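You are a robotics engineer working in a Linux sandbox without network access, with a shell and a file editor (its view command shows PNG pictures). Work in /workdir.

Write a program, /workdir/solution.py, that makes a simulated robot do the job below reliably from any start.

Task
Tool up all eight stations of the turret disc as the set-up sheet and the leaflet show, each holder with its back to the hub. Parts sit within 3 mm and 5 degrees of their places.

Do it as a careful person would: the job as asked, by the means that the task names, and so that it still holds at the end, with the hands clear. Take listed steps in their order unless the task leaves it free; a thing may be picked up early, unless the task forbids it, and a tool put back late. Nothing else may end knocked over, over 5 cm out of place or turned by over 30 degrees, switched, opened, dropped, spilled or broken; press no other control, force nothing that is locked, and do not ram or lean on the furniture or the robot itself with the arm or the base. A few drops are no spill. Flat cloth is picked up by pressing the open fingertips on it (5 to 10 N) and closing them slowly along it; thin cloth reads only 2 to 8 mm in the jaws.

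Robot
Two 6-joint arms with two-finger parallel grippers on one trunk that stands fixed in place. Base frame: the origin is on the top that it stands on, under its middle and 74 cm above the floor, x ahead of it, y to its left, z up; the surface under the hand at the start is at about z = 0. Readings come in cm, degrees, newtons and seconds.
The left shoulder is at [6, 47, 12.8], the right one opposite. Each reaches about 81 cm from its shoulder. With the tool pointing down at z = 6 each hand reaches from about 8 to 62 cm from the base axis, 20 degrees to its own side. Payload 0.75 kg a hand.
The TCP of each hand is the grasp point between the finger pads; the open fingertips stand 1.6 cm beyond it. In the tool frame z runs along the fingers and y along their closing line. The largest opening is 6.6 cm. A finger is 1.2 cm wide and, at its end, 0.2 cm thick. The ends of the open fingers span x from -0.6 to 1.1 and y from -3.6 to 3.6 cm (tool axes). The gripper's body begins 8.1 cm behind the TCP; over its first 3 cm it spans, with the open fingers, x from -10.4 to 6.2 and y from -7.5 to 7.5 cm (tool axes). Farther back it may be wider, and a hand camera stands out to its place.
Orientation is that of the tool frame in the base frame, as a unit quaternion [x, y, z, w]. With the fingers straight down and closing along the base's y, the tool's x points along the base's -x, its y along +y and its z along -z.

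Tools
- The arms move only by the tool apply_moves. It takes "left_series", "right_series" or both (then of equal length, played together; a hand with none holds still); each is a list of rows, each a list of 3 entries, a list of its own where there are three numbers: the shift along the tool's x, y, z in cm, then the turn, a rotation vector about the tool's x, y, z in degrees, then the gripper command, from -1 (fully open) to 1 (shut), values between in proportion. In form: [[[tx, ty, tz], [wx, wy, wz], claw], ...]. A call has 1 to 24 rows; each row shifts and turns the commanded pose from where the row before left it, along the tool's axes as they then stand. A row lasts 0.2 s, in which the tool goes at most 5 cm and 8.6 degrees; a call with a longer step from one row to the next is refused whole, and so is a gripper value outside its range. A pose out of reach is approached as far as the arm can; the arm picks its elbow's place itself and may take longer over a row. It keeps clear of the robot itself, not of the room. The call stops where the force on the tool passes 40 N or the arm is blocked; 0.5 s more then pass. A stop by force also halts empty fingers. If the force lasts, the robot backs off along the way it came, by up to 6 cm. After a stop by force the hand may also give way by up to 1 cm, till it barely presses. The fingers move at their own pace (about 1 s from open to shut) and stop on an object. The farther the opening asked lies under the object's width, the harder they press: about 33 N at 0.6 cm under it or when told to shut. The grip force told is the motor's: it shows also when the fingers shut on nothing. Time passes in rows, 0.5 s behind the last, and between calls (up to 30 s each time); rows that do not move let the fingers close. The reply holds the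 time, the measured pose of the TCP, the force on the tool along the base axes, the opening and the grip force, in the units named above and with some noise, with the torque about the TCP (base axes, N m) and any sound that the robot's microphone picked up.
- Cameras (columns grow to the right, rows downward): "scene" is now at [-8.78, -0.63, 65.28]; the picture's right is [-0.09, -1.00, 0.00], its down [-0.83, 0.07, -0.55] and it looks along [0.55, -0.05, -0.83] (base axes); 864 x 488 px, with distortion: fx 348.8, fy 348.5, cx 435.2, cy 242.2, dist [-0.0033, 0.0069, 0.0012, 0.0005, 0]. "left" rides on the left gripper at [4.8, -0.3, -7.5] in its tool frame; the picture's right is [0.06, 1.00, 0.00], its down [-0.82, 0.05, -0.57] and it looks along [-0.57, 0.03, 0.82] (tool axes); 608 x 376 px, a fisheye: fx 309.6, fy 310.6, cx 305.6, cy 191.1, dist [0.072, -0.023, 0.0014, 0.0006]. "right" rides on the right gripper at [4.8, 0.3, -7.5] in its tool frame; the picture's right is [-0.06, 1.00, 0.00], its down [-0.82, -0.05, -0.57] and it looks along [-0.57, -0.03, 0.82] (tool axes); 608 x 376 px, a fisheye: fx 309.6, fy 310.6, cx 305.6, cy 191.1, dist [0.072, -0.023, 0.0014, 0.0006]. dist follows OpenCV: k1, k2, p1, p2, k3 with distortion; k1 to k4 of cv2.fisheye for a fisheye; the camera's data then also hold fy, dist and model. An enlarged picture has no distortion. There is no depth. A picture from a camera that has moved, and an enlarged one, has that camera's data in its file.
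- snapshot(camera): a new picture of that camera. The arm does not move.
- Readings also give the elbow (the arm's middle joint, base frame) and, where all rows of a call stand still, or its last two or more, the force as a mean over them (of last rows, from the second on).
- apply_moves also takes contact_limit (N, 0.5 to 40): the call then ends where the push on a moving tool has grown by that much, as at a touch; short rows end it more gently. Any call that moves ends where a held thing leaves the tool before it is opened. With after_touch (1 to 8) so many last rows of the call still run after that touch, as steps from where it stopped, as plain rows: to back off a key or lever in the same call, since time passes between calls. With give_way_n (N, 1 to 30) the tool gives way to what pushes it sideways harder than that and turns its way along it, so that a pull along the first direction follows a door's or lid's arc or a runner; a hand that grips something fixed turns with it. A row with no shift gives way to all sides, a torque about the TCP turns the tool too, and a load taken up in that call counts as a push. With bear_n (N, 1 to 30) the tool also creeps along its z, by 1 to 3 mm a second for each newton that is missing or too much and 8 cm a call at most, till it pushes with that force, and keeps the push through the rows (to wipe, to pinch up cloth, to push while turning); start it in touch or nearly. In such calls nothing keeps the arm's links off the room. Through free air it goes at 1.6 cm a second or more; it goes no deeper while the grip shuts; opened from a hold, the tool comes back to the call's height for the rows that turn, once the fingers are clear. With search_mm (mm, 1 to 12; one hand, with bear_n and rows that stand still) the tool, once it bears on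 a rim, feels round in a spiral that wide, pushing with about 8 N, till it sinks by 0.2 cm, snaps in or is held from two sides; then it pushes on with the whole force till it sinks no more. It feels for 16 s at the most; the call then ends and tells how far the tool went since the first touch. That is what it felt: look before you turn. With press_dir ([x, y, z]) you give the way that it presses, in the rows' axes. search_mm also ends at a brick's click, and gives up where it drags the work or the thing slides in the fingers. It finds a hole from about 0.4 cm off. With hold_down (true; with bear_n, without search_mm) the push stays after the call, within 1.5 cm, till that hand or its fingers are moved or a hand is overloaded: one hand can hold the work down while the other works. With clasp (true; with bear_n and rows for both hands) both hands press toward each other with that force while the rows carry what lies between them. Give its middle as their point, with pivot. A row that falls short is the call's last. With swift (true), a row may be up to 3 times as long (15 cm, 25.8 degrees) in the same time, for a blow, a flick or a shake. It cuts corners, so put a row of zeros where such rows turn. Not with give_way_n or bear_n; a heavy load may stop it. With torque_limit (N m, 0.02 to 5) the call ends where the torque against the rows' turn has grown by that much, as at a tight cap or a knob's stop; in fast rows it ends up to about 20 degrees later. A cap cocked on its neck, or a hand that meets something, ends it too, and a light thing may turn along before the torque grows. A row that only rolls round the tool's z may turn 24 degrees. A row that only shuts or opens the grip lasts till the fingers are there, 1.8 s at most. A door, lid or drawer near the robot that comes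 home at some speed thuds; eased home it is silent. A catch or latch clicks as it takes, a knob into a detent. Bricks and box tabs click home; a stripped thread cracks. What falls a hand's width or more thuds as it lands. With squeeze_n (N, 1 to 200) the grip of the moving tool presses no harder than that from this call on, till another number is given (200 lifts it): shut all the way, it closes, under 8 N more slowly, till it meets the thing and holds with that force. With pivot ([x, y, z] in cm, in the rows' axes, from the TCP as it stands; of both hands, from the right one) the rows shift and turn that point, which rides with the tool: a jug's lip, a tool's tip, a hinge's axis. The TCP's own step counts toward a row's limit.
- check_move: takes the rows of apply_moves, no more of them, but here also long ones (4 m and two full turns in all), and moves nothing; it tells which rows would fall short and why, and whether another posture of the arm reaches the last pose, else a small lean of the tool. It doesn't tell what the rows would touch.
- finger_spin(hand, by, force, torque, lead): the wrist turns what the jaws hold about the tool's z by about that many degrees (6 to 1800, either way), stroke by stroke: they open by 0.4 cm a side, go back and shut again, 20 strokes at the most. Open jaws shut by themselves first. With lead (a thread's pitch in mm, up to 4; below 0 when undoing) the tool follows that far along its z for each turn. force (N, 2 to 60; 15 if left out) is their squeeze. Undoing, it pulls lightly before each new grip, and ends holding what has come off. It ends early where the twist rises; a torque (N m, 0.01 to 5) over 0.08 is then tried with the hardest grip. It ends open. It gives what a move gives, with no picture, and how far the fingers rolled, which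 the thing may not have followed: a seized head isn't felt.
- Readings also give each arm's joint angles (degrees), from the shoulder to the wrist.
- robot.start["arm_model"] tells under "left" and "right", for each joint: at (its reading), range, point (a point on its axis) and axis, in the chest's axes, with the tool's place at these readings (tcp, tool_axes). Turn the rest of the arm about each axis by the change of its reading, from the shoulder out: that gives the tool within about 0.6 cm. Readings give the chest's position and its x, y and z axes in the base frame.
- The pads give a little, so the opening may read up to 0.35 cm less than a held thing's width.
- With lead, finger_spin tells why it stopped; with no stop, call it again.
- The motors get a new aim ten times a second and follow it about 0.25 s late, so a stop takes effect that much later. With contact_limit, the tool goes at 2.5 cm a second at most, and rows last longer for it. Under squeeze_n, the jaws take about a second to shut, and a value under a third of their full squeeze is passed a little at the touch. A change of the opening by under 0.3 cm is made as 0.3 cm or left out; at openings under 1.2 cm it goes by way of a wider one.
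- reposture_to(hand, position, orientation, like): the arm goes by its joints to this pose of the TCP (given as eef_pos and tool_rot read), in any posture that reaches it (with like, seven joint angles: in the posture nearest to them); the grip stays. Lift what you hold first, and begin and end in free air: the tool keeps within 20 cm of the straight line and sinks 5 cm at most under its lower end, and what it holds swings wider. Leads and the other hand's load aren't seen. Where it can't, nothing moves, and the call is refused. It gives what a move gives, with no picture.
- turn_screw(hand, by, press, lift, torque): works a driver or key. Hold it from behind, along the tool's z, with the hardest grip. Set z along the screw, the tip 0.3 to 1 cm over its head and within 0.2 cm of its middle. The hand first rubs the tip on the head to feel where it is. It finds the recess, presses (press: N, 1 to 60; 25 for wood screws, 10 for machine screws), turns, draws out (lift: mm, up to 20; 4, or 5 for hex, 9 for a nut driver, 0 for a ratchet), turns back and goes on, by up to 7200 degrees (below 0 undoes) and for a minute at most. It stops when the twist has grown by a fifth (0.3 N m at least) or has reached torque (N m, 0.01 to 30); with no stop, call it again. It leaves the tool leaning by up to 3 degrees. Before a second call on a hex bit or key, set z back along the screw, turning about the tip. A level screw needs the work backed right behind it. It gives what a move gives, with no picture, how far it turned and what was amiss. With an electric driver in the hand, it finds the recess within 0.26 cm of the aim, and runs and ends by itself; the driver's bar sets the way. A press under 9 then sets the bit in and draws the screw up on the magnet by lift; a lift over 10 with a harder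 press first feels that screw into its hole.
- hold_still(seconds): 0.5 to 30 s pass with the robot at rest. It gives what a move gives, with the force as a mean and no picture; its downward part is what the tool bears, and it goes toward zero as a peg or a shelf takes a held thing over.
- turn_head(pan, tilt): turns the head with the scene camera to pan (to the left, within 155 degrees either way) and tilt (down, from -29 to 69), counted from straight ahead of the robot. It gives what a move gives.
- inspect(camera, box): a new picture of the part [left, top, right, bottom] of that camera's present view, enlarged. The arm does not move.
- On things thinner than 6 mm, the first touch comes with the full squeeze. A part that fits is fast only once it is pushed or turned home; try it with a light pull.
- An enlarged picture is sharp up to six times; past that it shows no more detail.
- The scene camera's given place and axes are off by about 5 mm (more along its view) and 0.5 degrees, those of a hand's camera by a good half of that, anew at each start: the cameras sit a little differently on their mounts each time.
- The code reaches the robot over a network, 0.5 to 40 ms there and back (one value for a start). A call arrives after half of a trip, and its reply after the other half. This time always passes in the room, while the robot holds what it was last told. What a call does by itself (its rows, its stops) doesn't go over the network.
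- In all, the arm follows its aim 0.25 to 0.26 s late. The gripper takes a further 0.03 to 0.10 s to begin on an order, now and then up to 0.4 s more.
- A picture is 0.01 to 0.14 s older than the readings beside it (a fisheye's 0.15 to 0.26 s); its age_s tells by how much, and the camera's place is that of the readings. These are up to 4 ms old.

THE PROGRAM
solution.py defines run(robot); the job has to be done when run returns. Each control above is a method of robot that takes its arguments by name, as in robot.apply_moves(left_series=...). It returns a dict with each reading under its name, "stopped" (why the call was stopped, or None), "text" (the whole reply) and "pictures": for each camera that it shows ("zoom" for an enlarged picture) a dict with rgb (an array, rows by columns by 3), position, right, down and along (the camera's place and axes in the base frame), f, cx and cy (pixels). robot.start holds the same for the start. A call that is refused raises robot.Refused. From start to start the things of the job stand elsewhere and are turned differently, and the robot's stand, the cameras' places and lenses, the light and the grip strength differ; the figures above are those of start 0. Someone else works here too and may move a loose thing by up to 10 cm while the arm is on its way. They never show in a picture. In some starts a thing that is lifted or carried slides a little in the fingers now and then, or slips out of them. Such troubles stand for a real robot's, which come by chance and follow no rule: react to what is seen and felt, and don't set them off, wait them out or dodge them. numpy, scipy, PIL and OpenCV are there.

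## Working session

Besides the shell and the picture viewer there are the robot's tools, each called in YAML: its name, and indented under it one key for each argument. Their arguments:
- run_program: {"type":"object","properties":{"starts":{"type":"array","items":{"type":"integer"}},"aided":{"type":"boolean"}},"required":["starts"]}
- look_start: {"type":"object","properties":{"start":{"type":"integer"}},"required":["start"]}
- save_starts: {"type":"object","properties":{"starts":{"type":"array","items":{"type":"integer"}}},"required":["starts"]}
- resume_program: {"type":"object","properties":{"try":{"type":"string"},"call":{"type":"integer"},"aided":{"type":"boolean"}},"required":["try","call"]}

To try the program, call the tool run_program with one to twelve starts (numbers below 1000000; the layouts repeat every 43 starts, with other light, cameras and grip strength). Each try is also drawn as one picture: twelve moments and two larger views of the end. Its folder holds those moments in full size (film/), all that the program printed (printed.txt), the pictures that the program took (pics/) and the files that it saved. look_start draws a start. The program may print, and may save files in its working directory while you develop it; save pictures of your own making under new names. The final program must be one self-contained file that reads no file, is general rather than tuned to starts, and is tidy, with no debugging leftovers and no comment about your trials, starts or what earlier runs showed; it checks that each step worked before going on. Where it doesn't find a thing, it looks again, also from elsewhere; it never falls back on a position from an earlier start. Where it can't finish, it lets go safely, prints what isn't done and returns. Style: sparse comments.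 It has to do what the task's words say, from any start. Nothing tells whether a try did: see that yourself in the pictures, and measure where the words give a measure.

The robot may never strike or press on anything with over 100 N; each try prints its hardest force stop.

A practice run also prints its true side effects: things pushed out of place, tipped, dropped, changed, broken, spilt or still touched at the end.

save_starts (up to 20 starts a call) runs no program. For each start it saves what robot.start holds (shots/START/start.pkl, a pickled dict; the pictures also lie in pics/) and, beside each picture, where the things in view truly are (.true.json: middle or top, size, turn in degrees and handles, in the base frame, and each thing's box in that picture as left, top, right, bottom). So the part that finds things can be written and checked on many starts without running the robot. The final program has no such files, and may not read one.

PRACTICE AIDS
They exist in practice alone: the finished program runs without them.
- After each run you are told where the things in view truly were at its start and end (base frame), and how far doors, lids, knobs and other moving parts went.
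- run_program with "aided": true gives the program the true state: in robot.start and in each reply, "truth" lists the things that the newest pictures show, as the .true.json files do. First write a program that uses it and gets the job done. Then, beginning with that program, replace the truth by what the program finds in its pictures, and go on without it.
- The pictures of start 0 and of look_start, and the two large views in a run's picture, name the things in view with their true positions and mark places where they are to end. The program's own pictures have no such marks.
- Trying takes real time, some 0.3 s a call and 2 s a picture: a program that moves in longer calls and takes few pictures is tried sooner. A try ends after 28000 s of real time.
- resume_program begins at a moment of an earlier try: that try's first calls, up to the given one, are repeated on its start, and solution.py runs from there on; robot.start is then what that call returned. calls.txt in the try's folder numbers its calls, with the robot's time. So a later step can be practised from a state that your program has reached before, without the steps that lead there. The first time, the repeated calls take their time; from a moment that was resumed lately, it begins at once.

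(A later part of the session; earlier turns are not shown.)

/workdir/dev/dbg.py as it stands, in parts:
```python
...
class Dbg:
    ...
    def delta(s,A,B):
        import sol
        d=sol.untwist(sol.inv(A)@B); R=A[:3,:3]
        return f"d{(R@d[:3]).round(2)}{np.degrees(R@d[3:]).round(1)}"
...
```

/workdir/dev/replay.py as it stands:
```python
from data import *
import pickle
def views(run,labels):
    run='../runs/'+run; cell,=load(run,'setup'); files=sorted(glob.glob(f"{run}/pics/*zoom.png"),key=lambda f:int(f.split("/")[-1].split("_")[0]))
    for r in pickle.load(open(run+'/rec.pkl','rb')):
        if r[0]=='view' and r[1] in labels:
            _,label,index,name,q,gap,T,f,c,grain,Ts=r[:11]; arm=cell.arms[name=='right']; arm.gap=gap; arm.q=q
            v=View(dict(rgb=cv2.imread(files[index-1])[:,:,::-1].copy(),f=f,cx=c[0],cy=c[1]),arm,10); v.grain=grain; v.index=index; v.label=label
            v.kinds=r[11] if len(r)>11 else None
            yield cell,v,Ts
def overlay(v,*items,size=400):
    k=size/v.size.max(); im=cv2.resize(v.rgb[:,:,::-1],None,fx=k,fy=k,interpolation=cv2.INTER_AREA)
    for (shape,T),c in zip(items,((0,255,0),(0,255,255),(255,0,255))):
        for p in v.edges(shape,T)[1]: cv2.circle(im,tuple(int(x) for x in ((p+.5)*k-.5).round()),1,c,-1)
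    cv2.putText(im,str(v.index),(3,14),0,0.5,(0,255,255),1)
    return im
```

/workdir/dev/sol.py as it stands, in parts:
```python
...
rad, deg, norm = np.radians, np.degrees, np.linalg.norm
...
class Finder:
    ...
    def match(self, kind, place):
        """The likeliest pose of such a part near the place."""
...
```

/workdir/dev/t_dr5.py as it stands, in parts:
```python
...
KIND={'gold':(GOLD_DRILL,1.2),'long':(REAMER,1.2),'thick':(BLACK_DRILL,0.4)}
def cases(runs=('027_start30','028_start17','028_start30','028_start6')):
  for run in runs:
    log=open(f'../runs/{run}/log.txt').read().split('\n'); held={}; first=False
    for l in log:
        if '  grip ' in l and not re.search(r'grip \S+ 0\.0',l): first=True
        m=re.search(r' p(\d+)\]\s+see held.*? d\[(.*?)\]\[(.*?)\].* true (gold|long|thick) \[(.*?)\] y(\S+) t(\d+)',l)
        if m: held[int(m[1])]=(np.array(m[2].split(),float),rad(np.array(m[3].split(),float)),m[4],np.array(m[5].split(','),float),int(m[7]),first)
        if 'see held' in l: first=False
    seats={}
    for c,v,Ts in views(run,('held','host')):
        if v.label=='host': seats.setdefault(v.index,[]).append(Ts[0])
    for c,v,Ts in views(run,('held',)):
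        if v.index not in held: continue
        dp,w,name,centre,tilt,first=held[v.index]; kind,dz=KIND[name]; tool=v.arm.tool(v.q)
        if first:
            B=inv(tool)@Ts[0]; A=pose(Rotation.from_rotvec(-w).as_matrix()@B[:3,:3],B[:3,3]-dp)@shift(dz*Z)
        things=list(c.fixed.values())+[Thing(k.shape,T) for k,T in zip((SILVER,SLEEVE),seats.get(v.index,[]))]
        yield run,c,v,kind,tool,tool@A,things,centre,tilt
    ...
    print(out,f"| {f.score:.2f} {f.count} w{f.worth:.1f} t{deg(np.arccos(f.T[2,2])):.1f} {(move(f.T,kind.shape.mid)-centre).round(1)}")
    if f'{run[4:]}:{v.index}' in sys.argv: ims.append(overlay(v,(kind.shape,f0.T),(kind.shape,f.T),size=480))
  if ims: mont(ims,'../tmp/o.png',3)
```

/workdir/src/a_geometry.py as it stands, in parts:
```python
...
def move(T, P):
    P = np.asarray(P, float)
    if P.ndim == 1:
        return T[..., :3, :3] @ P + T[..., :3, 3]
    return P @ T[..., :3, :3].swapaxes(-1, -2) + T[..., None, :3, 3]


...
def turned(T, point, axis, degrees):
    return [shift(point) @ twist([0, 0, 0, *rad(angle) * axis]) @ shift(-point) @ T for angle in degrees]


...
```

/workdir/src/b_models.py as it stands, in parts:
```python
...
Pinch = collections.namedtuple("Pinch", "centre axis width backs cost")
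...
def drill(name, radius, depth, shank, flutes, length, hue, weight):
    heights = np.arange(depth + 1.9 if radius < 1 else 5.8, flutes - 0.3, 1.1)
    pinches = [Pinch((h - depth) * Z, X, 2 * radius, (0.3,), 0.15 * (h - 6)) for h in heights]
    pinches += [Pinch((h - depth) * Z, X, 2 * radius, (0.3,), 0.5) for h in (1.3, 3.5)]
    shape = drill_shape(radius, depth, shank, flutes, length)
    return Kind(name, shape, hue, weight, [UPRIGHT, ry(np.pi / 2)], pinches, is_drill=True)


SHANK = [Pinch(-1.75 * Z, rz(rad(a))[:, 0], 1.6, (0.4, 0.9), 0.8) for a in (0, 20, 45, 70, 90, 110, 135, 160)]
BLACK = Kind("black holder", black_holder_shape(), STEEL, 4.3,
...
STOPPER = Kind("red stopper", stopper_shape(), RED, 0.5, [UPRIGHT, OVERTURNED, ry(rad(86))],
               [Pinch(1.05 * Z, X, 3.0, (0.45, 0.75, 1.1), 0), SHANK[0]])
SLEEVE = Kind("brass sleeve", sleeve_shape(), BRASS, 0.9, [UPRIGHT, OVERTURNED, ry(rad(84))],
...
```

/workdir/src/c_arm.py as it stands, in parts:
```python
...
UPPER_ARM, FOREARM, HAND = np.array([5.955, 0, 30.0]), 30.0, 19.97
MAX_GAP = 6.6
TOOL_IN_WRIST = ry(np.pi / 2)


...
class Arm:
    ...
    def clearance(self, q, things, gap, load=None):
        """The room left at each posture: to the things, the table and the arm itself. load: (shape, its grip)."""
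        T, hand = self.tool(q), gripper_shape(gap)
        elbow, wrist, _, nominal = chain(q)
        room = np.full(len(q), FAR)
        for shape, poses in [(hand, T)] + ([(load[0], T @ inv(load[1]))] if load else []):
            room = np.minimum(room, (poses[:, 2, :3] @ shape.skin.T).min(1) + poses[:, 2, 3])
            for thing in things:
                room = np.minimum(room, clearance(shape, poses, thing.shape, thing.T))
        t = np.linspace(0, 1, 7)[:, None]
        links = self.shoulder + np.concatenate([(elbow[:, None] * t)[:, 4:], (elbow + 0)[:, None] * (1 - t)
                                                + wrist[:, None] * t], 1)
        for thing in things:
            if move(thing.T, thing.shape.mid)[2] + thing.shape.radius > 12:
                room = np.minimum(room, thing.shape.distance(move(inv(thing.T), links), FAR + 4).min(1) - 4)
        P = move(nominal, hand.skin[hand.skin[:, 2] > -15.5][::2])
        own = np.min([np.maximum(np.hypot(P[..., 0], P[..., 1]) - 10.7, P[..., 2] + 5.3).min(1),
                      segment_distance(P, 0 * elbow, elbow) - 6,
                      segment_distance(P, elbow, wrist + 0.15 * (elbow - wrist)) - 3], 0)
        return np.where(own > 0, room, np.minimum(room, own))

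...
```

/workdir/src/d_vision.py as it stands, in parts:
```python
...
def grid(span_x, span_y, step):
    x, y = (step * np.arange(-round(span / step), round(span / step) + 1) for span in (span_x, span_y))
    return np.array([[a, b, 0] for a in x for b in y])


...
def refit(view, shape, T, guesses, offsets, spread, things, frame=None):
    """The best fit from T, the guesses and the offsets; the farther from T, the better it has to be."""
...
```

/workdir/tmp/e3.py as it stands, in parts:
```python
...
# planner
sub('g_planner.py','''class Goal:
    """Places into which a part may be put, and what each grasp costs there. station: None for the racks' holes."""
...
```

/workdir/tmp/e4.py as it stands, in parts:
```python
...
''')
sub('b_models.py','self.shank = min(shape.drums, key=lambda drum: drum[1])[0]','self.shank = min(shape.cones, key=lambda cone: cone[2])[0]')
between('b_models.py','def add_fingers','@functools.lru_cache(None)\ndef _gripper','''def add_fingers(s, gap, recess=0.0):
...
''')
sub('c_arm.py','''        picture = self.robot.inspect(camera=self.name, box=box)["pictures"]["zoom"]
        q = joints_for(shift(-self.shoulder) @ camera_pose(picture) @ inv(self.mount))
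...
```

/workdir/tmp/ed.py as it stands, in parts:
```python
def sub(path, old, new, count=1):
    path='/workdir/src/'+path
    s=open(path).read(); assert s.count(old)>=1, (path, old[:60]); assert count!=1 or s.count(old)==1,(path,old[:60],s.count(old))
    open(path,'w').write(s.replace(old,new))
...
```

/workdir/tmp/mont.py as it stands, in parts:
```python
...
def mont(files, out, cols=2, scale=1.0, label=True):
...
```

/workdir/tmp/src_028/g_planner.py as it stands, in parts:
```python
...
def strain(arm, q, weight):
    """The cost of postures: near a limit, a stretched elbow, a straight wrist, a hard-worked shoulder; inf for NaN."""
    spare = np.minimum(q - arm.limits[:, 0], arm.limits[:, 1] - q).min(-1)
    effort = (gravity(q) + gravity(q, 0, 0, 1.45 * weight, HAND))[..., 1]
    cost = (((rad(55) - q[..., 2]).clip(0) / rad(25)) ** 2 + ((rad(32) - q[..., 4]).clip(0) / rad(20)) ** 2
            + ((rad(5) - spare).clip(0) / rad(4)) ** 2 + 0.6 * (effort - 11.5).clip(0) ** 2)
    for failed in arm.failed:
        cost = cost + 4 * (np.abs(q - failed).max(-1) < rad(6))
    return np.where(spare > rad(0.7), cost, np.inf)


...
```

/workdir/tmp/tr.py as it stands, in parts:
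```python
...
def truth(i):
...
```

```bash
cd /workdir/dev; sed -i 's/(gold|long|thick) \\\[/(gold|long|thick)\\s+\\[/' t_dr5.py; OPENBLAS_NUM_THREADS=1 python3 t_dr5.py start30:123 start30:124 start6:117 start6:118 start17:118 start17:119 | head -60
```

```text
start30 79 gold d t1 prior t1 | 0.37 30 w1.5 t0.5 [-0.5 -0.2 -0.1] | 0.46 33 w2.6 t0.4 [-0.5 -0.2 -0.2]
start30 80 gold d t1 prior t2 | 0.31 30 w1.0 t1.5 [-0.2 -0.   0. ] | 0.43 61 w4.2 t30.5 [ 0.2 -0.6  1.6]
start30 83 reamer t1 prior t1 | 0.27 30 w0.6 t1.0 [-0.4 -0.2 -0.1] | 0.55 34 w3.5 t8.9 [-1.  -0.2 -0.8]
start30 84 reamer t21 prior t20 | 0.25 30 w0.5 t20.1 [-0.1 -0.2  0.1] | 0.42 67 w4.5 t36.1 [-0.  -0.3 -0.5]
start30 87 black  t1 prior t1 | 0.52 50 w4.8 t0.5 [-0.2 -0.  -0.1] | 0.55 62 w6.5 t11.2 [-0.9  0.4  0.2]
start30 88 black  t16 prior t16 | 0.40 50 w3.0 t16.1 [-0.1 -0.1  0. ] | 0.50 61 w5.5 t3.9 [-0.1 -1.1  0. ]
start17 106 gold d t1 prior t0 | 0.37 64 w3.3 t0.1 [ 0.  -0.4 -0. ] | 0.69 59 w8.6 t0.6 [ 0.1 -0.1 -0.1]
start17 107 gold d t2 prior t2 | 0.39 64 w3.6 t1.5 [ 0.1 -0.3  0.1] | 0.73 59 w9.4 t3.5 [ 0.6 -0.1 -0.2]
start17 108 gold d t2 prior t2 | 0.42 28 w1.9 t2.2 [ 0.1 -0.4  0. ] | 0.39 63 w3.7 t66.1 [-0.7 -0.8  0.6]
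start17 111 reamer t0 prior t1 | 0.48 92 w7.6 t1.9 [ 0.4 -0.4  0.1] | 0.67 92 w12.9 t1.1 [ 0.3 -0.3  0. ]
start17 112 reamer t2 prior t1 | 0.52 53 w5.1 t0.6 [ 0.4 -0.5  0.1] | 0.66 55 w7.6 t2.9 [ 0.4 -0.5  0.1]
start17 113 reamer t2 prior t1 | 0.44 53 w3.8 t1.2 [ 0.4 -0.4  0.1] | 0.63 54 w7.0 t3.5 [ 0.4 -0.4  0.1]
start17 114 reamer t2 prior t1 | 0.42 53 w3.5 t1.0 [ 0.5 -0.4  0.1] | 0.64 55 w7.2 t4.2 [ 0.5 -0.4  0.2]
start17 115 reamer t1 prior t1 | 0.54 55 w5.6 t1.4 [ 0.4 -0.5  0. ] | 0.63 53 w6.8 t0.5 [ 0.4 -0.3 -0. ]
start17 118 black  t0 prior t0 | 0.57 128 w14.1 t2.3 [-0.  -0.1 -0.1] | 0.64 129 w17.1 t1.6 [ 0.  -0.1 -0. ]
start17 119 black  t7 prior t7 | 0.34 84 w3.5 t7.5 [ 0.6 -0.2  0. ] | 0.58 87 w10.0 t6.7 [ 0.6 -0.3 -0.2]
start17 120 black  t4 prior t5 | 0.42 87 w5.9 t5.4 [ 0.6 -0.3 -0.1] | 0.61 86 w10.7 t1.6 [ 0.5 -0.3 -0. ]
start30 123 gold d t1 prior t0 | 0.20 64 w-0.1 t0.2 [-0.1 -0.4 -0.1] | 0.63 57 w7.4 t18.2 [-0.5  0.5 -1.1]
start30 124 gold d t11 prior t12 | 0.27 65 w1.5 t11.9 [-0.6 -0.4 -0.2] | 0.70 57 w8.6 t6.9 [ 0.   0.6 -0.6]
start30 125 gold d t17 prior t17 | 0.36 64 w3.0 t16.3 [-0.6 -0.4 -0.2] | 0.71 57 w8.7 t4.3 [ 0.1  0.8 -0.8]
start30 126 gold d t14 prior t17 | 0.33 64 w2.4 t16.3 [-0.5 -0.3 -0.2] | 0.74 55 w8.8 t0.6 [ 0.2  0.9 -0.9]
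start30 127 gold d t17 prior t19 | 0.26 64 w1.1 t19.2 [-0.5 -0.3 -0.3] | 0.72 56 w8.8 t1.3 [ 0.2  0.9 -0.8]
start30 128 gold d t20 prior t21 | 0.22 64 w0.3 t20.8 [-0.5 -0.3 -0.3] | 0.65 56 w7.5 t12.7 [ 0.3  1.  -0.6]
start30 129 gold d t21 prior t20 | 0.19 64 w-0.2 t19.4 [-0.5 -0.4 -0.4] | 0.67 55 w7.7 t16.3 [ 0.1  0.6 -0.5]
start30 130 gold d t81 prior t25 | 0.24 34 w0.4 t24.6 [-0.7 -0.5 -1.3] | 0.52 55 w5.3 t125.1 [0.5 1.3 1. ]
start30 131 gold d t84 prior t28 | 0.20 62 w0.0 t28.0 [-0.6 -0.4 -1.4] | 0.32 89 w3.2 t33.2 [-0.5 -0.1 -2.8]
start30 132 gold d t117 prior t61 | 0.31 64 w2.2 t60.3 [-0.4  0.3 -1.3] | 0.43 89 w6.0 t52.6 [-0.4 -0.9 -2. ]
start30 133 gold d t93 prior t40 | 0.13 64 w-1.3 t40.1 [-0.9 -0.4 -1.3] | 0.39 52 w2.9 t123.8 [0.1 1.2 0.9]
start30 134 gold d t134 prior t99 | 0.10 64 w-1.9 t99.3 [-1.6  0.  -0.3] | 0.51 39 w3.6 t111.2 [-0.4  0.2  0.6]
start30 136 gold d t133 prior t46 | 0.27 76 w1.6 t45.9 [0.1 0.2 0.7] | 0.44 74 w5.3 t45.7 [-0.   0.3  0.6]
start30 137 gold d t170 prior t8 | 0.34 76 w3.2 t7.9 [-0.2  0.1  0.9] | 0.56 79 w8.6 t8.8 [-0.3  0.   0.8]
start30 138 gold d t174 prior t7 | 0.39 49 w2.8 t7.3 [-0.3  0.3  0.8] | 0.51 44 w4.1 t6.4 [-0.4  0.2  0.8]
start30 141 reamer t0 prior t1 | 0.45 87 w6.4 t1.1 [ 0.2 -0.1  0.1] | 0.79 88 w15.5 t0.7 [-0.2 -0.   0. ]
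start30 142 reamer t4 prior t3 | 0.30 55 w1.7 t3.3 [-0.4 -0.6 -0. ] | 0.75 49 w8.1 t2.8 [-0.4  0.1 -0.2]
start30 143 reamer t4 prior t2 | 0.59 47 w5.6 t1.9 [-0.4 -0.6 -0. ] | 0.73 50 w8.0 t1.9 [-0.4 -0.5 -0.1]
start30 146 black  t0 prior t2 | 0.46 127 w9.8 t1.0 [-0.3  0.2 -0.2] | 0.70 130 w19.4 t0.5 [-0.2 -0.   0. ]
start30 147 black  t7 prior t9 | 0.46 84 w6.5 t8.2 [-0.2  0.2 -0.2] | 0.73 86 w13.6 t5.6 [-0.2  0.1 -0.1]
start30 148 black  t4 prior t8 | 0.51 84 w7.9 t8.2 [-0.2  0.2 -0.2] | 0.75 87 w14.2 t2.6 [-0.3  0.  -0. ]
start6 111 gold d t1 prior t1 | 0.49 64 w5.6 t1.3 [-0.3 -0.5 -0.1] | 0.54 66 w6.7 t0.7 [-0.3 -0.5 -0.1]
start6 112 gold d t2 prior t1 | 0.52 64 w6.2 t0.9 [ 0.3 -0.7  0.1] | 0.61 62 w7.6 t2.1 [ 0.4 -0.9 -0.3]
start6 113 gold d t1 prior t1 | 0.45 24 w1.8 t1.3 [ 0.3 -0.7  0.1] | 0.48 54 w4.6 t121.1 [ 0.3 -0.6  2.2]
start6 116 reamer t1 prior t1 | 0.36 102 w4.9 t0.9 [-0.1 -0.5 -0.2] | 0.68 103 w14.9 t1.9 [-0.3 -0.6 -0.2]
start6 117 reamer t2 prior t2 | 0.27 55 w1.2 t1.9 [ 0.4 -0.5  0.3] | 0.78 55 w9.6 t1.1 [ 0.5 -0.7  0.2]
start6 118 reamer t2 prior t2 | 0.46 61 w4.8 t1.8 [ 0.4 -0.5  0.2] | 0.50 99 w8.9 t110.1 [ 1.6 -1.3  2.6]
start6 119 reamer t2 prior t2 | 0.34 53 w2.3 t2.1 [ 0.4 -0.5  0.3] | 0.78 53 w9.2 t1.4 [ 0.4 -0.7  0.3]
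start6 120 reamer t17 prior t18 | 0.30 57 w1.7 t18.3 [ 0.8 -1.   0.2] | 0.79 57 w10.1 t18.8 [ 0.7 -0.8  0.1]
start6 121 reamer t79 prior t18 | 0.04 58 w-2.8 t17.8 [ 0.2 -0.6  0.3] | 0.50 68 w6.1 t93.1 [-0.3 -0.2 -0.5]
start6 122 reamer t79 prior t18 | 0.32 55 w2.0 t17.8 [ 0.2 -0.7  0.4] | 0.38 61 w3.2 t42.3 [-1.2  0.2 -0. ]
start6 123 reamer t52 prior t40 | 0.20 101 w-0.1 t39.7 [ 0.6 -0.1  0.2] | 0.32 115 w4.1 t40.4 [ 0.9 -1.7  1.2]
start6 124 reamer t75 prior t14 | 0.22 101 w0.7 t14.2 [ 0.5 -0.2  0.4] | 0.45 123 w9.3 t14.4 [ 0.7 -0.8 -1.6]
start6 126 reamer t75 prior t14 | 0.34 101 w4.2 t14.5 [ 0.4 -0.2  0.5] | 0.48 125 w10.6 t8.5 [ 0.6 -1.2 -1. ]
start6 127 reamer t52 prior t40 | 0.19 101 w-0.3 t39.6 [ 0.6 -0.1  0.2] | 0.32 112 w3.9 t42.5 [ 1.1 -1.7  1.6]
start6 129 reamer t52 prior t39 | 0.27 101 w2.1 t39.4 [ 0.6 -0.1  0.3] | 0.34 116 w4.9 t44.3 [ 1.1 -1.9  1.7]
start6 130 reamer t65 prior t28 | 0.20 101 w-0.1 t28.4 [ 0.8 -0.2  0.3] | 0.39 114 w6.6 t27.9 [-0.4 -0.7 -1.4]
start6 132 reamer t65 prior t28 | 0.30 101 w2.9 t28.2 [ 0.8 -0.2  0.3] | 0.41 111 w7.1 t27.9 [ 0.6 -1.7  1.2]
start6 133 reamer t61 prior t6 | 0.25 101 w1.5 t6.1 [ 0.7 -0.1  0.3] | 0.41 120 w7.6 t12.3 [ 0.2 -1.1 -1.6]
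start6 135 reamer t61 prior t6 | 0.26 101 w1.8 t6.1 [ 0.8 -0.1  0.4] | 0.42 118 w8.0 t6.7 [ 0.2 -1.1 -1.2]
start6 136 reamer t65 prior t28 | 0.19 101 w-0.4 t28.3 [ 0.8 -0.2  0.4] | 0.37 123 w6.3 t29.4 [-0.4 -0.7 -1.2]
start6 138 reamer t65 prior t28 | 0.34 101 w4.2 t28.2 [ 0.8 -0.2  0.4] | 0.44 115 w8.2 t27.7 [ 0.2 -1.7  0.8]
start6 139 reamer t78 prior t48 | 0.24 101 w1.3 t48.4 [ 1.  -0.2  0.3] | 0.40 124 w7.3 t49.5 [-0.6 -0.6 -0.8]
```

View /workdir/tmp/o.png

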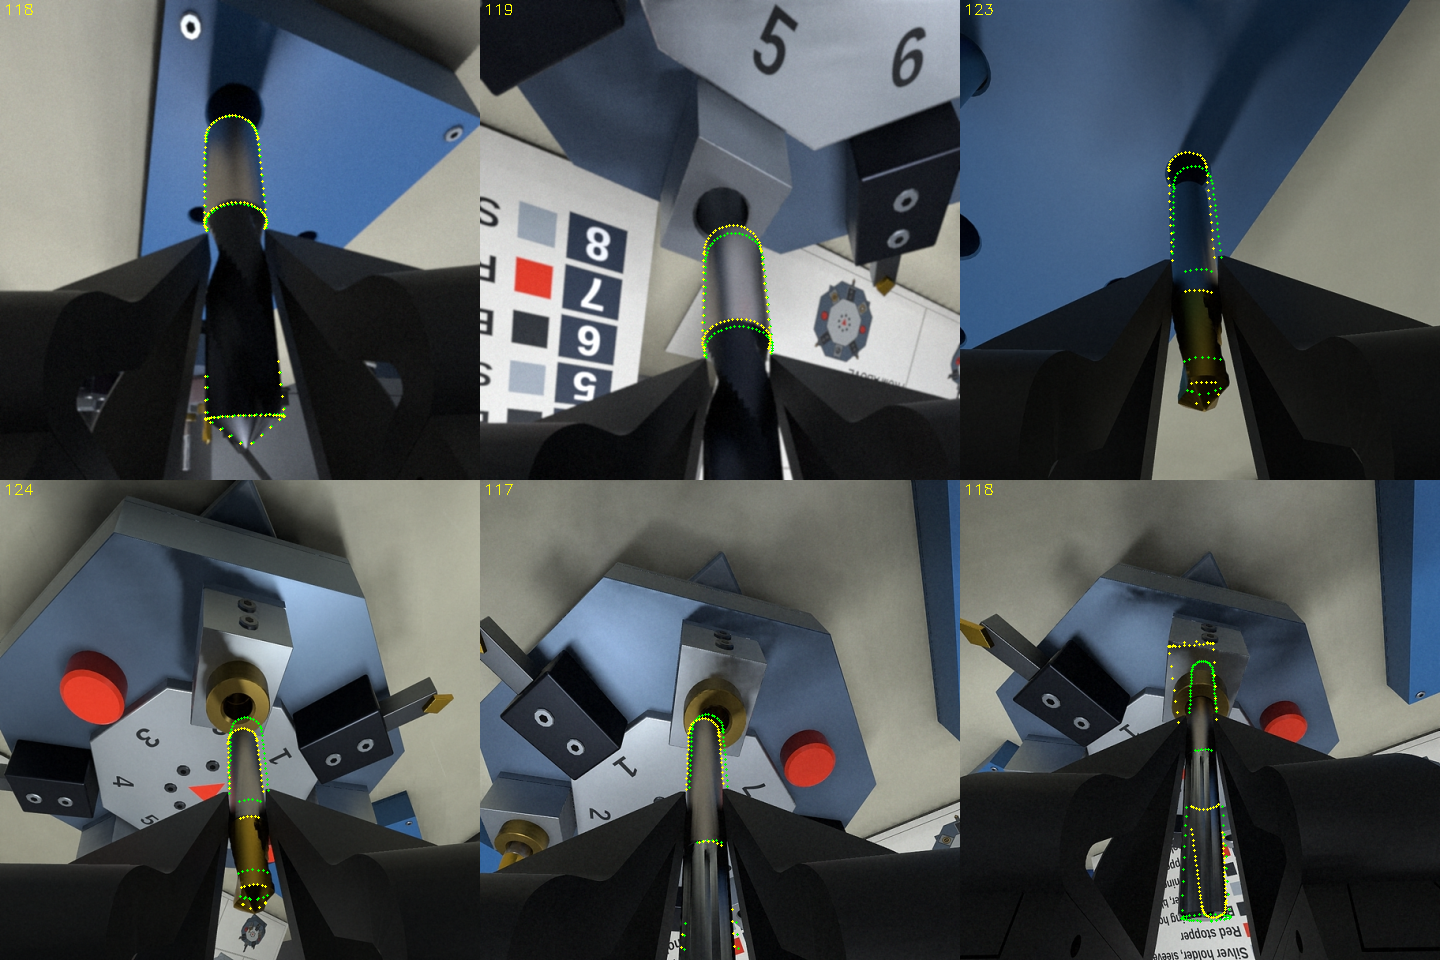

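```bash
cd /workdir/dev; cat > t_dr6.py <<'EOF'
from t_dr5 import *
ims=[]; last=None
for run,c,v,kind,tool,T,things,centre,tilt in cases(('028_start17','028_start30','028_start6')):
    key=(inv(tool)@T).round(3).tobytes()
    if key!=last: A=inv(tool)@T; last=key; print()
    if run=='028_start6' and v.index>124 or run=='028_start30' and 134<v.index<139: continue
    T=tool@A
    offs=grid(0.45,1.2,0.15)@np.array([np.cross(tool[:3,1],T[:3,2]),T[:3,2],tool[:3,1]])
    f=refit(v,kind.shape,T,[T],offs,[0.3,0.1,0.3,0.03,0.012,0.03],things,tool)
    g=refit(v,kind.shape,T,turned(T,tool[:3,3],tool[:3,1],range(-32,33,3)),offs[np.abs(offs@np.cross(tool[:3,1],T[:3,2]))<0.2],[0.15,0.1,0.15,0.03,0.04,0.03],things,tool)
    d=lambda f:f"{f.score:.2f} {f.count} w{f.worth:.1f} t{deg(np.arccos(f.T[2,2])):.1f} {(move(f.T,kind.shape.mid)-centre).round(1)} {dbg.delta(inv(tool)@T,inv(tool)@f.T)}"
    print(f"{run[9:]} {v.index} {kind.name[:5]} t{tilt} |",re.sub(' +',' ',d(f)),'|',re.sub(' +',' ',d(g)).split(' d')[0])
    if f.score>0.4: A=inv(tool)@f.T
    if f'{run[4:]}:{v.index}' in sys.argv: ims.append(overlay(v,(kind.shape,f.T),size=480))
if ims: mont(ims,'../tmp/o.png',3)
EOF
OPENBLAS_NUM_THREADS=1 python3 t_dr6.py start30:123 start30:124 start6:113 start6:118 start17:108 start30:130
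```

```text
17 106 gold  t1 | 0.65 61 w8.2 t0.3 [ 0.1 -0.2 -0. ] d[-0.28 -0.01 0.08][-0.3 -0.2 0.1] | 0.62 61 w7.7 t0.6 [ 0.1 -0.2 0.1]
17 107 gold  t2 | 0.62 60 w7.6 t1.8 [ 0.4 -0.2 0.1] d[ 0.01 0. -0.01][-0. 0. 0.] | 0.70 59 w8.9 t2.9 [ 0.5 -0.1 -0.1]
17 108 gold  t2 | 0.70 21 w3.2 t2.0 [ 0.7 -0. -0.4] d[-0.26 -0.01 0.45][0.1 0. 0. ] | 0.33 69 w2.8 t30.1 [-0.7 -0.9 0.1]

17 111 reame t0 | 0.61 90 w11.1 t1.5 [ 0.1 -0.3 0.1] d[-0.31 -0.04 0.19][ 0.3 0. -0.1] | 0.66 92 w12.7 t0.9 [ 0.3 -0.3 0. ]
17 112 reame t2 | 0.62 52 w6.5 t0.6 [ 0.5 -0.2 0.1] d[ 0.07 0. -0.08][-0.2 0.1 0.1] | 0.62 52 w6.6 t0.7 [ 0.5 -0.2 0.1]
17 113 reame t2 | 0.59 52 w6.1 t0.9 [ 0.5 -0.2 0.2] d[-0. -0. -0.01][-0. -0. 0.] | 0.59 52 w6.1 t0.8 [ 0.5 -0.1 0.2]
17 114 reame t2 | 0.60 53 w6.3 t0.7 [ 0.6 -0.1 0.2] d[-0.02 -0.01 -0.04][ 0. 0. -0.] | 0.60 53 w6.3 t0.8 [ 0.6 -0.1 0.2]
17 115 reame t1 | 0.62 52 w6.6 t1.3 [ 0.4 -0.4 -0. ] d[0.2 0.02 0.08][ 0.1 -0. -0.1] | 0.53 53 w5.3 t1.2 [ 0.5 -0.3 0. ]

17 118 black t0 | 0.63 130 w16.8 t0.9 [ 0.1 -0.2 -0. ] d[ 0.16 -0.05 -0.16][ 0.2 0.3 -0.1] | 0.64 130 w17.0 t1.2 [ 0. -0.2 -0. ]
17 119 black t7 | 0.58 87 w9.9 t7.0 [ 0.5 -0.3 -0.1] d[ 0.02 -0.01 0.2 ][-0.2 -0.1 0.1] | 0.55 87 w9.2 t6.8 [ 0.5 -0.4 0. ]
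17 120 black t4 | 0.51 86 w8.0 t4.9 [ 0.7 -0.3 -0.2] d[-0.19 -0. 0.05][-0.1 0. 0.1] | 0.54 87 w8.8 t4.5 [ 0.5 -0.4 0. ]

30 123 gold  t1 | 0.67 61 w8.6 t1.2 [-0.2 -0. 0. ] d[-0.43 -0.09 -0. ][ 1.3 0.1 -0.2] | 0.64 61 w8.1 t1.4 [-0.1 -0.2 0.2]
30 124 gold  t11 | 0.64 61 w8.0 t11.3 [-0.3 -0.1 -0. ] d[ 0. -0.01 0. ][-0.1 0.1 0.1] | 0.63 61 w7.9 t11.3 [-0.3 -0.1 -0. ]
30 125 gold  t17 | 0.64 61 w8.1 t16.4 [-0.3 -0.1 0. ] d[ 0. 0.02 -0.03][-0.5 0.1 0.2] | 0.65 60 w8.0 t16.2 [-0.3 -0.1 0. ]
30 126 gold  t14 | 0.59 60 w7.0 t16.6 [-0.2 0. 0.1] d[-0.08 0.01 -0.02][-0.4 0. 0.1] | 0.69 58 w8.5 t13.5 [-0.2 0. 0. ]
30 127 gold  t17 | 0.55 60 w6.2 t18.8 [-0.3 -0. 0.1] d[-0.01 -0. -0.01][ 0. 0. -0.] | 0.65 57 w7.7 t15.7 [-0.2 0. -0. ]
30 128 gold  t20 | 0.53 60 w6.0 t20.5 [-0.3 -0. 0. ] d[-0. -0. -0.][ 0. 0. -0.] | 0.59 59 w6.8 t19.3 [-0.3 -0.1 0. ]
30 129 gold  t21 | 0.61 59 w7.3 t19.5 [-0.2 0. -0.1] d[-0.06 0. 0.11][-0.4 -0.2 0.1] | 0.60 61 w7.2 t20.1 [-0.2 -0.1 -0. ]
30 130 gold  t81 | 0.32 26 w1.0 t24.7 [-0.4 -0.1 -0.9] d[-0.01 0. -0. ][-0. 0. -0.] | 0.41 63 w3.9 t0.8 [-0.9 -1.2 -0.3]
30 131 gold  t84 | 0.29 54 w1.4 t27.8 [-0.1 0.2 -0.6] d[-0.61 -0.03 -0.09][ 0.4 -0.1 -0. ] | 0.35 72 w3.2 t22.0 [-0.2 0.2 -2.3]
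30 132 gold  t117 | 0.36 73 w3.6 t60.5 [-0.5 1.4 -1.7] d[0.73 0.09 1.07][-0.9 -0. 0.2] | 0.51 62 w5.8 t39.0 [-0.4 0.4 -1.6]
30 133 gold  t93 | 0.18 56 w-0.4 t40.2 [-0.4 -0. -0.4] d[-0.5 -0. -0.39][-0. 0. 0.] | 0.52 31 w2.9 t65.5 [-0.5 1.2 -1. ]
30 134 gold  t134 | 0.20 77 w0.0 t99.3 [-2.3 0.9 -0. ] d[ 0.62 -0.03 1.08][ 0.1 -0.1 -0. ] | 0.45 42 w3.2 t111.6 [-0.3 0.1 0.4]


30 141 reame t0 | 0.59 90 w10.6 t1.2 [ 0.2 -0.1 -0. ] d[-0.03 -0.05 0.11][0. 0.1 0. ] | 0.73 93 w14.7 t3.3 [ 0. -0. 0.]
30 142 reame t4 | 0.70 50 w7.5 t3.1 [-0.3 -0.1 0. ] d[-0.46 -0.02 0.11][ 0.1 -0. -0. ] | 0.77 53 w9.0 t5.9 [-0.3 -0.4 0.1]
30 143 reame t4 | 0.76 49 w8.2 t1.9 [-0.4 -0.2 -0. ] d[ 0.18 0.02 -0.01][-0. -0.1 -0. ] | 0.74 46 w7.4 t2.5 [-0.4 -0.1 -0. ]

30 146 black t0 | 0.62 131 w16.5 t1.2 [-0.2 -0.1 0.1] d[ 0.18 -0.09 -0.37][ 0.3 0.4 -0.2] | 0.70 129 w19.4 t0.6 [-0.2 -0. 0. ]
30 147 black t7 | 0.67 86 w12.0 t8.0 [-0.4 -0.1 -0. ] d[0.06 0. 0.05][-0.1 0.2 0.1] | 0.67 86 w12.1 t7.0 [-0.4 -0. 0. ]
30 148 black t4 | 0.60 87 w10.3 t7.5 [-0.4 -0.1 0. ] d[-0.13 -0. -0.05][-0.5 0. 0.2] | 0.73 87 w13.9 t2.9 [-0.3 -0. -0. ]

6 111 gold  t1 | 0.54 65 w6.5 t1.2 [-0.3 -0.6 -0.1] d[ 0. -0.05 0.03][ 0.1 -0. -0. ] | 0.54 65 w6.6 t1.0 [-0.3 -0.5 -0.1]
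6 112 gold  t2 | 0.59 66 w7.8 t0.8 [ 0.3 -0.8 0. ] d[-0.01 -0.02 0.04][-0.2 -0. 0.1] | 0.58 66 w7.6 t0.8 [ 0.3 -0.7 0. ]
6 113 gold  t1 | 0.48 27 w2.3 t1.4 [ 0.3 -0.8 0.1] d[-0. -0. 0.][ 0. -0. -0.] | 0.55 26 w2.8 t0.6 [ 0.4 -1. -0.1]

6 116 reame t1 | 0.67 102 w14.4 t1.6 [-0.3 -0.6 -0.2] d[-0.12 -0.12 0.12][ 0.5 -0.3 -0.1] | 0.67 103 w14.6 t2.1 [-0.3 -0.5 -0.2]
6 117 reame t2 | 0.80 53 w9.5 t1.3 [ 0.5 -0.7 0.2] d[-0.03 -0. 0.05][ 0. 0. -0.] | 0.80 53 w9.5 t1.2 [ 0.5 -0.7 0.2]
6 118 reame t2 | 0.71 63 w9.7 t1.5 [ 0.4 -0.7 0.2] d[ 0.04 -0. -0.05][-0.2 -0. 0.1] | 0.71 62 w9.5 t1.4 [ 0.4 -0.7 0.2]
6 119 reame t2 | 0.80 51 w9.2 t1.8 [ 0.5 -0.7 0.2] d[-0.03 0.01 0.04][-0.1 0. 0. ] | 0.80 51 w9.1 t1.7 [ 0.5 -0.7 0.2]
6 120 reame t17 | 0.80 56 w10.1 t18.3 [ 0.6 -0.8 0.1] d[-0. -0.01 0.02][ 0. -0. 0.] | 0.80 56 w10.1 t18.4 [ 0.7 -0.8 0.1]
6 121 reame t79 | 0.08 50 w-1.8 t18.1 [ 0.1 -0.4 -1. ] d[ 0.76 -0.01 1.04][ 0. 0. -0.] | 0.43 50 w3.5 t50.0 [-0.3 -0.2 -0.3]
6 122 reame t79 | 0.40 65 w4.0 t18.1 [ 0.4 -0.6 -0.3] d[ 0.59 -0.03 0.36][ 0.3 0. -0.1] | 0.45 66 w4.9 t4.3 [ 0.1 -0.4 -1. ]
6 123 reame t52 | 0.28 120 w2.9 t39.3 [-0.4 -1.2 -1.2] d[ 0.76 -0.04 1.08][-0.5 -0. -0.1] | 0.31 108 w3.4 t37.4 [-0.4 -0.8 -1.2]
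6 124 reame t75 | 0.45 123 w9.1 t14.5 [ 0.8 -0.7 -1.6] d[ 0.93 -0.01 1.06][-0.3 0.1 0. ] | 0.41 95 w5.9 t7.6 [ 0.8 -0.3 -1.2]
```

View /workdir/tmp/o.png

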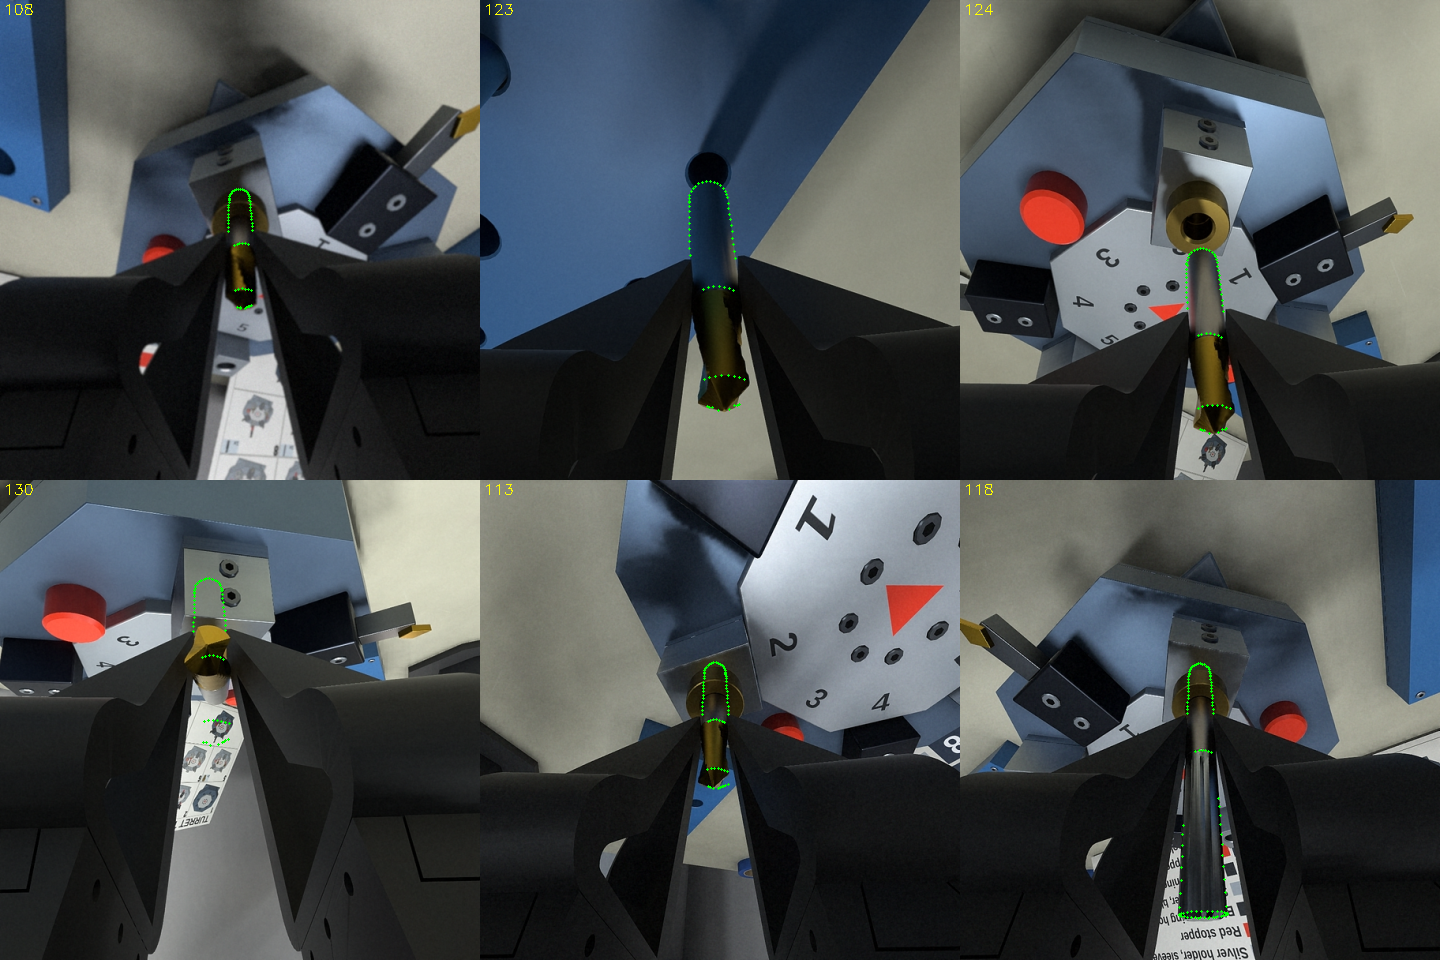

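```bash
cd /workdir/tmp; cat > e5.py <<'EOF'
from ed import *
sub('g_planner.py','''+ 0.6 * (effort - 11.5).clip(0) ** 2)''','''+ 0.6 * (effort - 11.5).clip(0) ** 2
            + 8 * (effort - 13).clip(0) ** 2)''')
sub('g_planner.py','return np.where(spare > rad(0.7), cost, np.inf)','return np.where((spare > rad(0.7)) & (effort < 14), cost, np.inf)')
sub('b_models.py','(0.4, 0.9), 0.8) for a in','(0.4, 0.9), 4) for a in')
sub('b_models.py','(0.45, 0.75, 1.1), 0), SHANK[0]])','(0.45, 0.75, 1.1), 0), Pinch(-1.75 * Z, X, 1.6, (0.4, 0.9), 0.8)])')
sub('b_models.py','''    pinches = [Pinch((h - depth) * Z, X, 2 * radius, (0.3,), 0.15 * (h - 6)) for h in heights]
    pinches += [Pinch((h - depth) * Z, X, 2 * radius, (0.3,), 0.5) for h in (1.3, 3.5)]
''','''    pinches = [Pinch((h - depth) * Z, X, 2 * radius, (0.3, 1.15), 0.15 * (h - 6)) for h in heights]
    pinches += [Pinch((h - depth) * Z, X, 2 * radius, (0.3, 1.15), 0.5) for h in (1.3, 3.5)]
''')
sub('c_arm.py','''(poses[:, 2, :3] @ shape.skin.T).min(1) + poses[:, 2, 3])''','''(poses[:, 2, :3] @ shape.skin.T).min(1) + poses[:, 2, 3] + TABLE_GIVE)''')
sub('c_arm.py','''MAX_GAP = 6.6
''','''MAX_GAP = 6.6
TABLE_GIVE = 0.2  # the fingertips may come this much nearer to the table than to other things
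''')
EOF
python3 e5.py; cd ..; python3 build.py lib; cd dev; export OPENBLAS_NUM_THREADS=1; (python3 t_plan.py $(seq 0 2 42) > ../tmp/pl1.txt 2>&1 &) ; python3 t_plan.py $(seq 1 2 41) > ../tmp/pl2.txt 2>&1; sleep 20; sort -n ../tmp/pl1.txt ../tmp/pl2.txt | sed 's/\. /,/g; s/\.\]/]/g; s/  */ /g'
```

```text
Still running in the background as job /tmp/bash_jobs.1000/f1ed6fb3d6cf (pid 6698).
```

```bash
cd /workdir/dev; sort -n ../tmp/pl1.txt ../tmp/pl2.txt | sed 's/\. /,/g; s/\.\]/]/g; s/  */ /g; s/\[ /[/g' | python3 -c "
import sys,re
for l in sys.stdin:
    w=l.split(); head=re.match(r'\d+ \[.*?\] \d+s',l); 
    if not head: print(l); continue
    items=re.findall(r'\||\d:\d+(?:\(.*?\))?P?(?:!!\[.*?\]n\d+)?',l[head.end():])
    print(head[0],''.join(i if i=='|' else ' '+i for i in items if i=='|' or int(re.match(r'\d:(\d+)',i)[1])>=8 or '1.6' in i or 'P' in i).rstrip('|'))
"
```

```text
0 [32,-5] 41s | 2:8| 7:5(r1.6>l3.0)
1 [37, 0] 25s  4:8(l4.4>r3.6)
2 [32, 5] 29s  1:11(l1.6>r3.6)|| 7:7(r1.6>l3.0)
3 [37,-5] 48s  6:8(l1.2>r3.6)| 5:9
4 [32, 0] 23s 
5 [37, 0] 26s  4:8(l4.4>r3.6) 6:8(l3.0>r3.6)
6 [37,-10] 91s | 5:10P 2:11P
7 [37, 0] 24s  4:8(l4.4>r3.6)
8 [37,-10] 88s | 2:11P 5:11P
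9 [32, 5] 25s  1:8(l4.4>r3.6) 4:9(l3.0>r1.2)
10 [37, 0] 38s  4:8(l4.4>r3.6) 6:9(l3.0>r3.6)
11 [37,-10] 95s | 2:11P 5:12P| 3:100!![22,-13, 2]n0
12 [37, 0] 25s  4:8(l4.4>r3.6)
13 [32,10] 21s 
14 [32,-5] 41s | 2:8| 7:8(r3.0>l3.0)
15 [37, 5] 37s || 7:10P
16 [32,10] 80s  1:11(l3.0>r3.0) 6:12(l4.4>r4.4) 4:13(l3.6>r3.0)|| 7:9P
17 [32, 5] 35s  4:8(l1.2>r3.6) 1:11(l4.4>r3.6)
18 [32,-5] 24s | 2:8
19 [32,10] 40s  6:18(l1.6>r4.4) 4:100!![13,14, 2]n0| 5:100!![6,33, 3]n0
20 [37,10] 27s  1:11(l3.0>r3.0) 4:12(l3.0>r3.0)
21 [37,10] 42s  6:12(l4.4>r4.4)|| 7:5(r1.6>l3.0)| 8:100!![49, 0, 2]n0
22 [37, 0] 27s  4:8(l3.0>r3.6)
23 [32, 5] 25s || 7:100!![17, 8, 2]n0
24 [37, 0] 29s  6:8(l3.0>r3.6)
25 [37,10] 27s 
26 [37,10] 27s  1:11(l3.0>r3.0) 4:12(l3.0>r3.0)
27 [32,-5] 28s | 2:8
28 [37,-5] 35s  6:8(l3.0>r3.6)| 5:9
29 [37,10] 33s || 7:9P
30 [32, 5] 23s  4:9(l3.0>r1.2)
31 [32, 0] 22s  4:100!![5,30, 2]n0 6:100!![33,16, 1]n0
32 [32, 5] 20s 
33 [37,-5] 53s  6:8(l1.2>r3.6)| 5:9
34 [37, 0] 24s  4:9(l3.0>r1.2)
35 [37, 0] 28s  4:9(l3.0>r1.2)
36 [37, 0] 24s  6:8(l3.0>r3.6)
37 [37, 0] 21s 
38 [37, 0] 24s  4:8(l4.4>r3.6) 6:9(l3.0>r3.6)
39 [32,-5] 60s | 2:8 5:10P
40 [32, 0] 26s  4:8(l4.4>r3.6)|| 7:100!![24,-16, 2]n0
41 [32, 5] 27s  4:9(l3.0>r1.2)
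```

```bash
cd /workdir; cat tmp/tr.py; ls shots | head -50 | tr '\n' ' '; python3 - <<'EOF'
import sys; sys.path.insert(0,'tmp')
from tr import truth
import cv2, numpy as np
ims=[]
for n in (19,31):
    print(n,[(t['name'][:5],t['centre'],t['yaw'],t['tilt']) for t in truth(n) if t['name'].split()[0] in('black','silver')])
    im=cv2.imread(f'shots/{n}/pics/000_scene.png'); ims.append(cv2.resize(im[120:488,100:600],None,fx=1.4,fy=1.4,interpolation=cv2.INTER_CUBIC))
cv2.imwrite('tmp/o.png',np.hstack(ims))
EOF
cat dev/t_why.py; tail -1 tmp/pl1.txt
```

```text
import json,glob
def truth(i):
    out=[]
    for c in ['scene','left','right']:
        try: t=json.load(open(f'/workdir/shots/{i}/pics/000_{c}.true.json'))['things']
        except: continue
        for x in t:
            if not any(x['name']==o['name'] and x['centre']==o['centre'] for o in out): out.append(x)
    return out
0 1 10 11 12 129 13 130 14 15 16 17 18 19 2 20 21 22 23 24 25 26 27 28 29 3 30 31 32 33 34 35 36 37 38 39 4 40 41 42 43 44 45 46 47 48 49 5 50 6 19 [('black', [13.1, 13.8, 1.8], 77.0, 90), ('black', [30.0, 33.0, 3.6], -90.0, 0), ('black', [47.1, 41.6, 3.8], -150.0, 90), ('silve', [5.7, 33.1, 3.3], 1.0, 0), ('silve', [30.0, 44.1, 3.9], -90.0, 0), ('silve', [44.3, 34.5, 3.3], 158.0, 0)]
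31 [('black', [5.4, 30.4, 1.8], -101.0, 90), ('black', [30.0, 23.0, 3.6], -90.0, 0), ('black', [33.2, 15.8, 1.3], 167.0, 42), ('silve', [23.0, 34.1, 3.9], -90.0, 0), ('silve', [30.0, 34.1, 3.9], -90.0, 0), ('silve', [45.5, 23.5, 3.3], -156.0, 0)]
from t_plan import *
def why(cell,part,arm,top=4):
    pl=Planner(cell); g=part.kind.grasps; wo=pl.way_out(part)
    tools=((part.T@part.kind.spins)[:,None]@g.grips).reshape(-1,4,4); W=np.tile(g.widths,len(part.kind.spins))
    things=cell.obstacles(arm,[part],alone=True); names={id(v):k for k,v in cell.fixed.items()}
    lim=arm.limits.copy(); arm.limits=lim+rad(40)*np.array([-1,1])
    q=arm.solve(tools); qb=arm.solve(tools@shift(-APPROACH*Z)); qo=arm.solve(shift(wo)@tools)
    rows=[]
    for i in np.nonzero(~np.isnan(q[:,0]+qb[:,0]+qo[:,0])&(tools[:,2,2]<0))[0]:
        Q=np.array([q[i],qb[i],qo[i]]); over=deg(np.maximum(lim[:,0]-Q,Q-lim[:,1]).max(0)).clip(0)
        rooms={'self':arm.clearance(Q,[],W[i]+.9).min()}
        for t in things:
            c=clearance(gripper_shape(W[i]+.9),arm.tool(Q),t.shape,t.T).min()
            if c<0.5: rooms[names.get(id(t),getattr(getattr(t,'kind',None),'name','other'))]=c
        bad=over.sum()/5+sum(max(0,0.25-r) for r in rooms.values())
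        rows.append((bad,f"w{W[i]} lean {deg(np.arccos(-tools[i,2,2])):.0f} q {deg(q[i]).round()} over {over.round()} "+str({k:round(float(v),1) for k,v in rooms.items()})))
    arm.limits=lim
    for b,s in sorted(rows)[:top]: print(f'  {b:.1f}',s)
if __name__=='__main__':
  for n in map(int,sys.argv[1:]):
    cell=world(n); pl=Planner(cell)
    for p in cell.parts:
        if not pl.picks(p):
            print(n,p.kind.name,describe(p.kind,p.T)); why(cell,p,cell.arms[int(p.centre[1]<0)],2)
40 [32.  0.] 26s 1:1 6:2 4:8(l4.4>r3.6) | 8:1 2:3 5:3 | 3:2 7:100!![ 24. -16.   2.]n0 | 2:2 8:3 | 2:1 | 8:1 | 5:1 |
```

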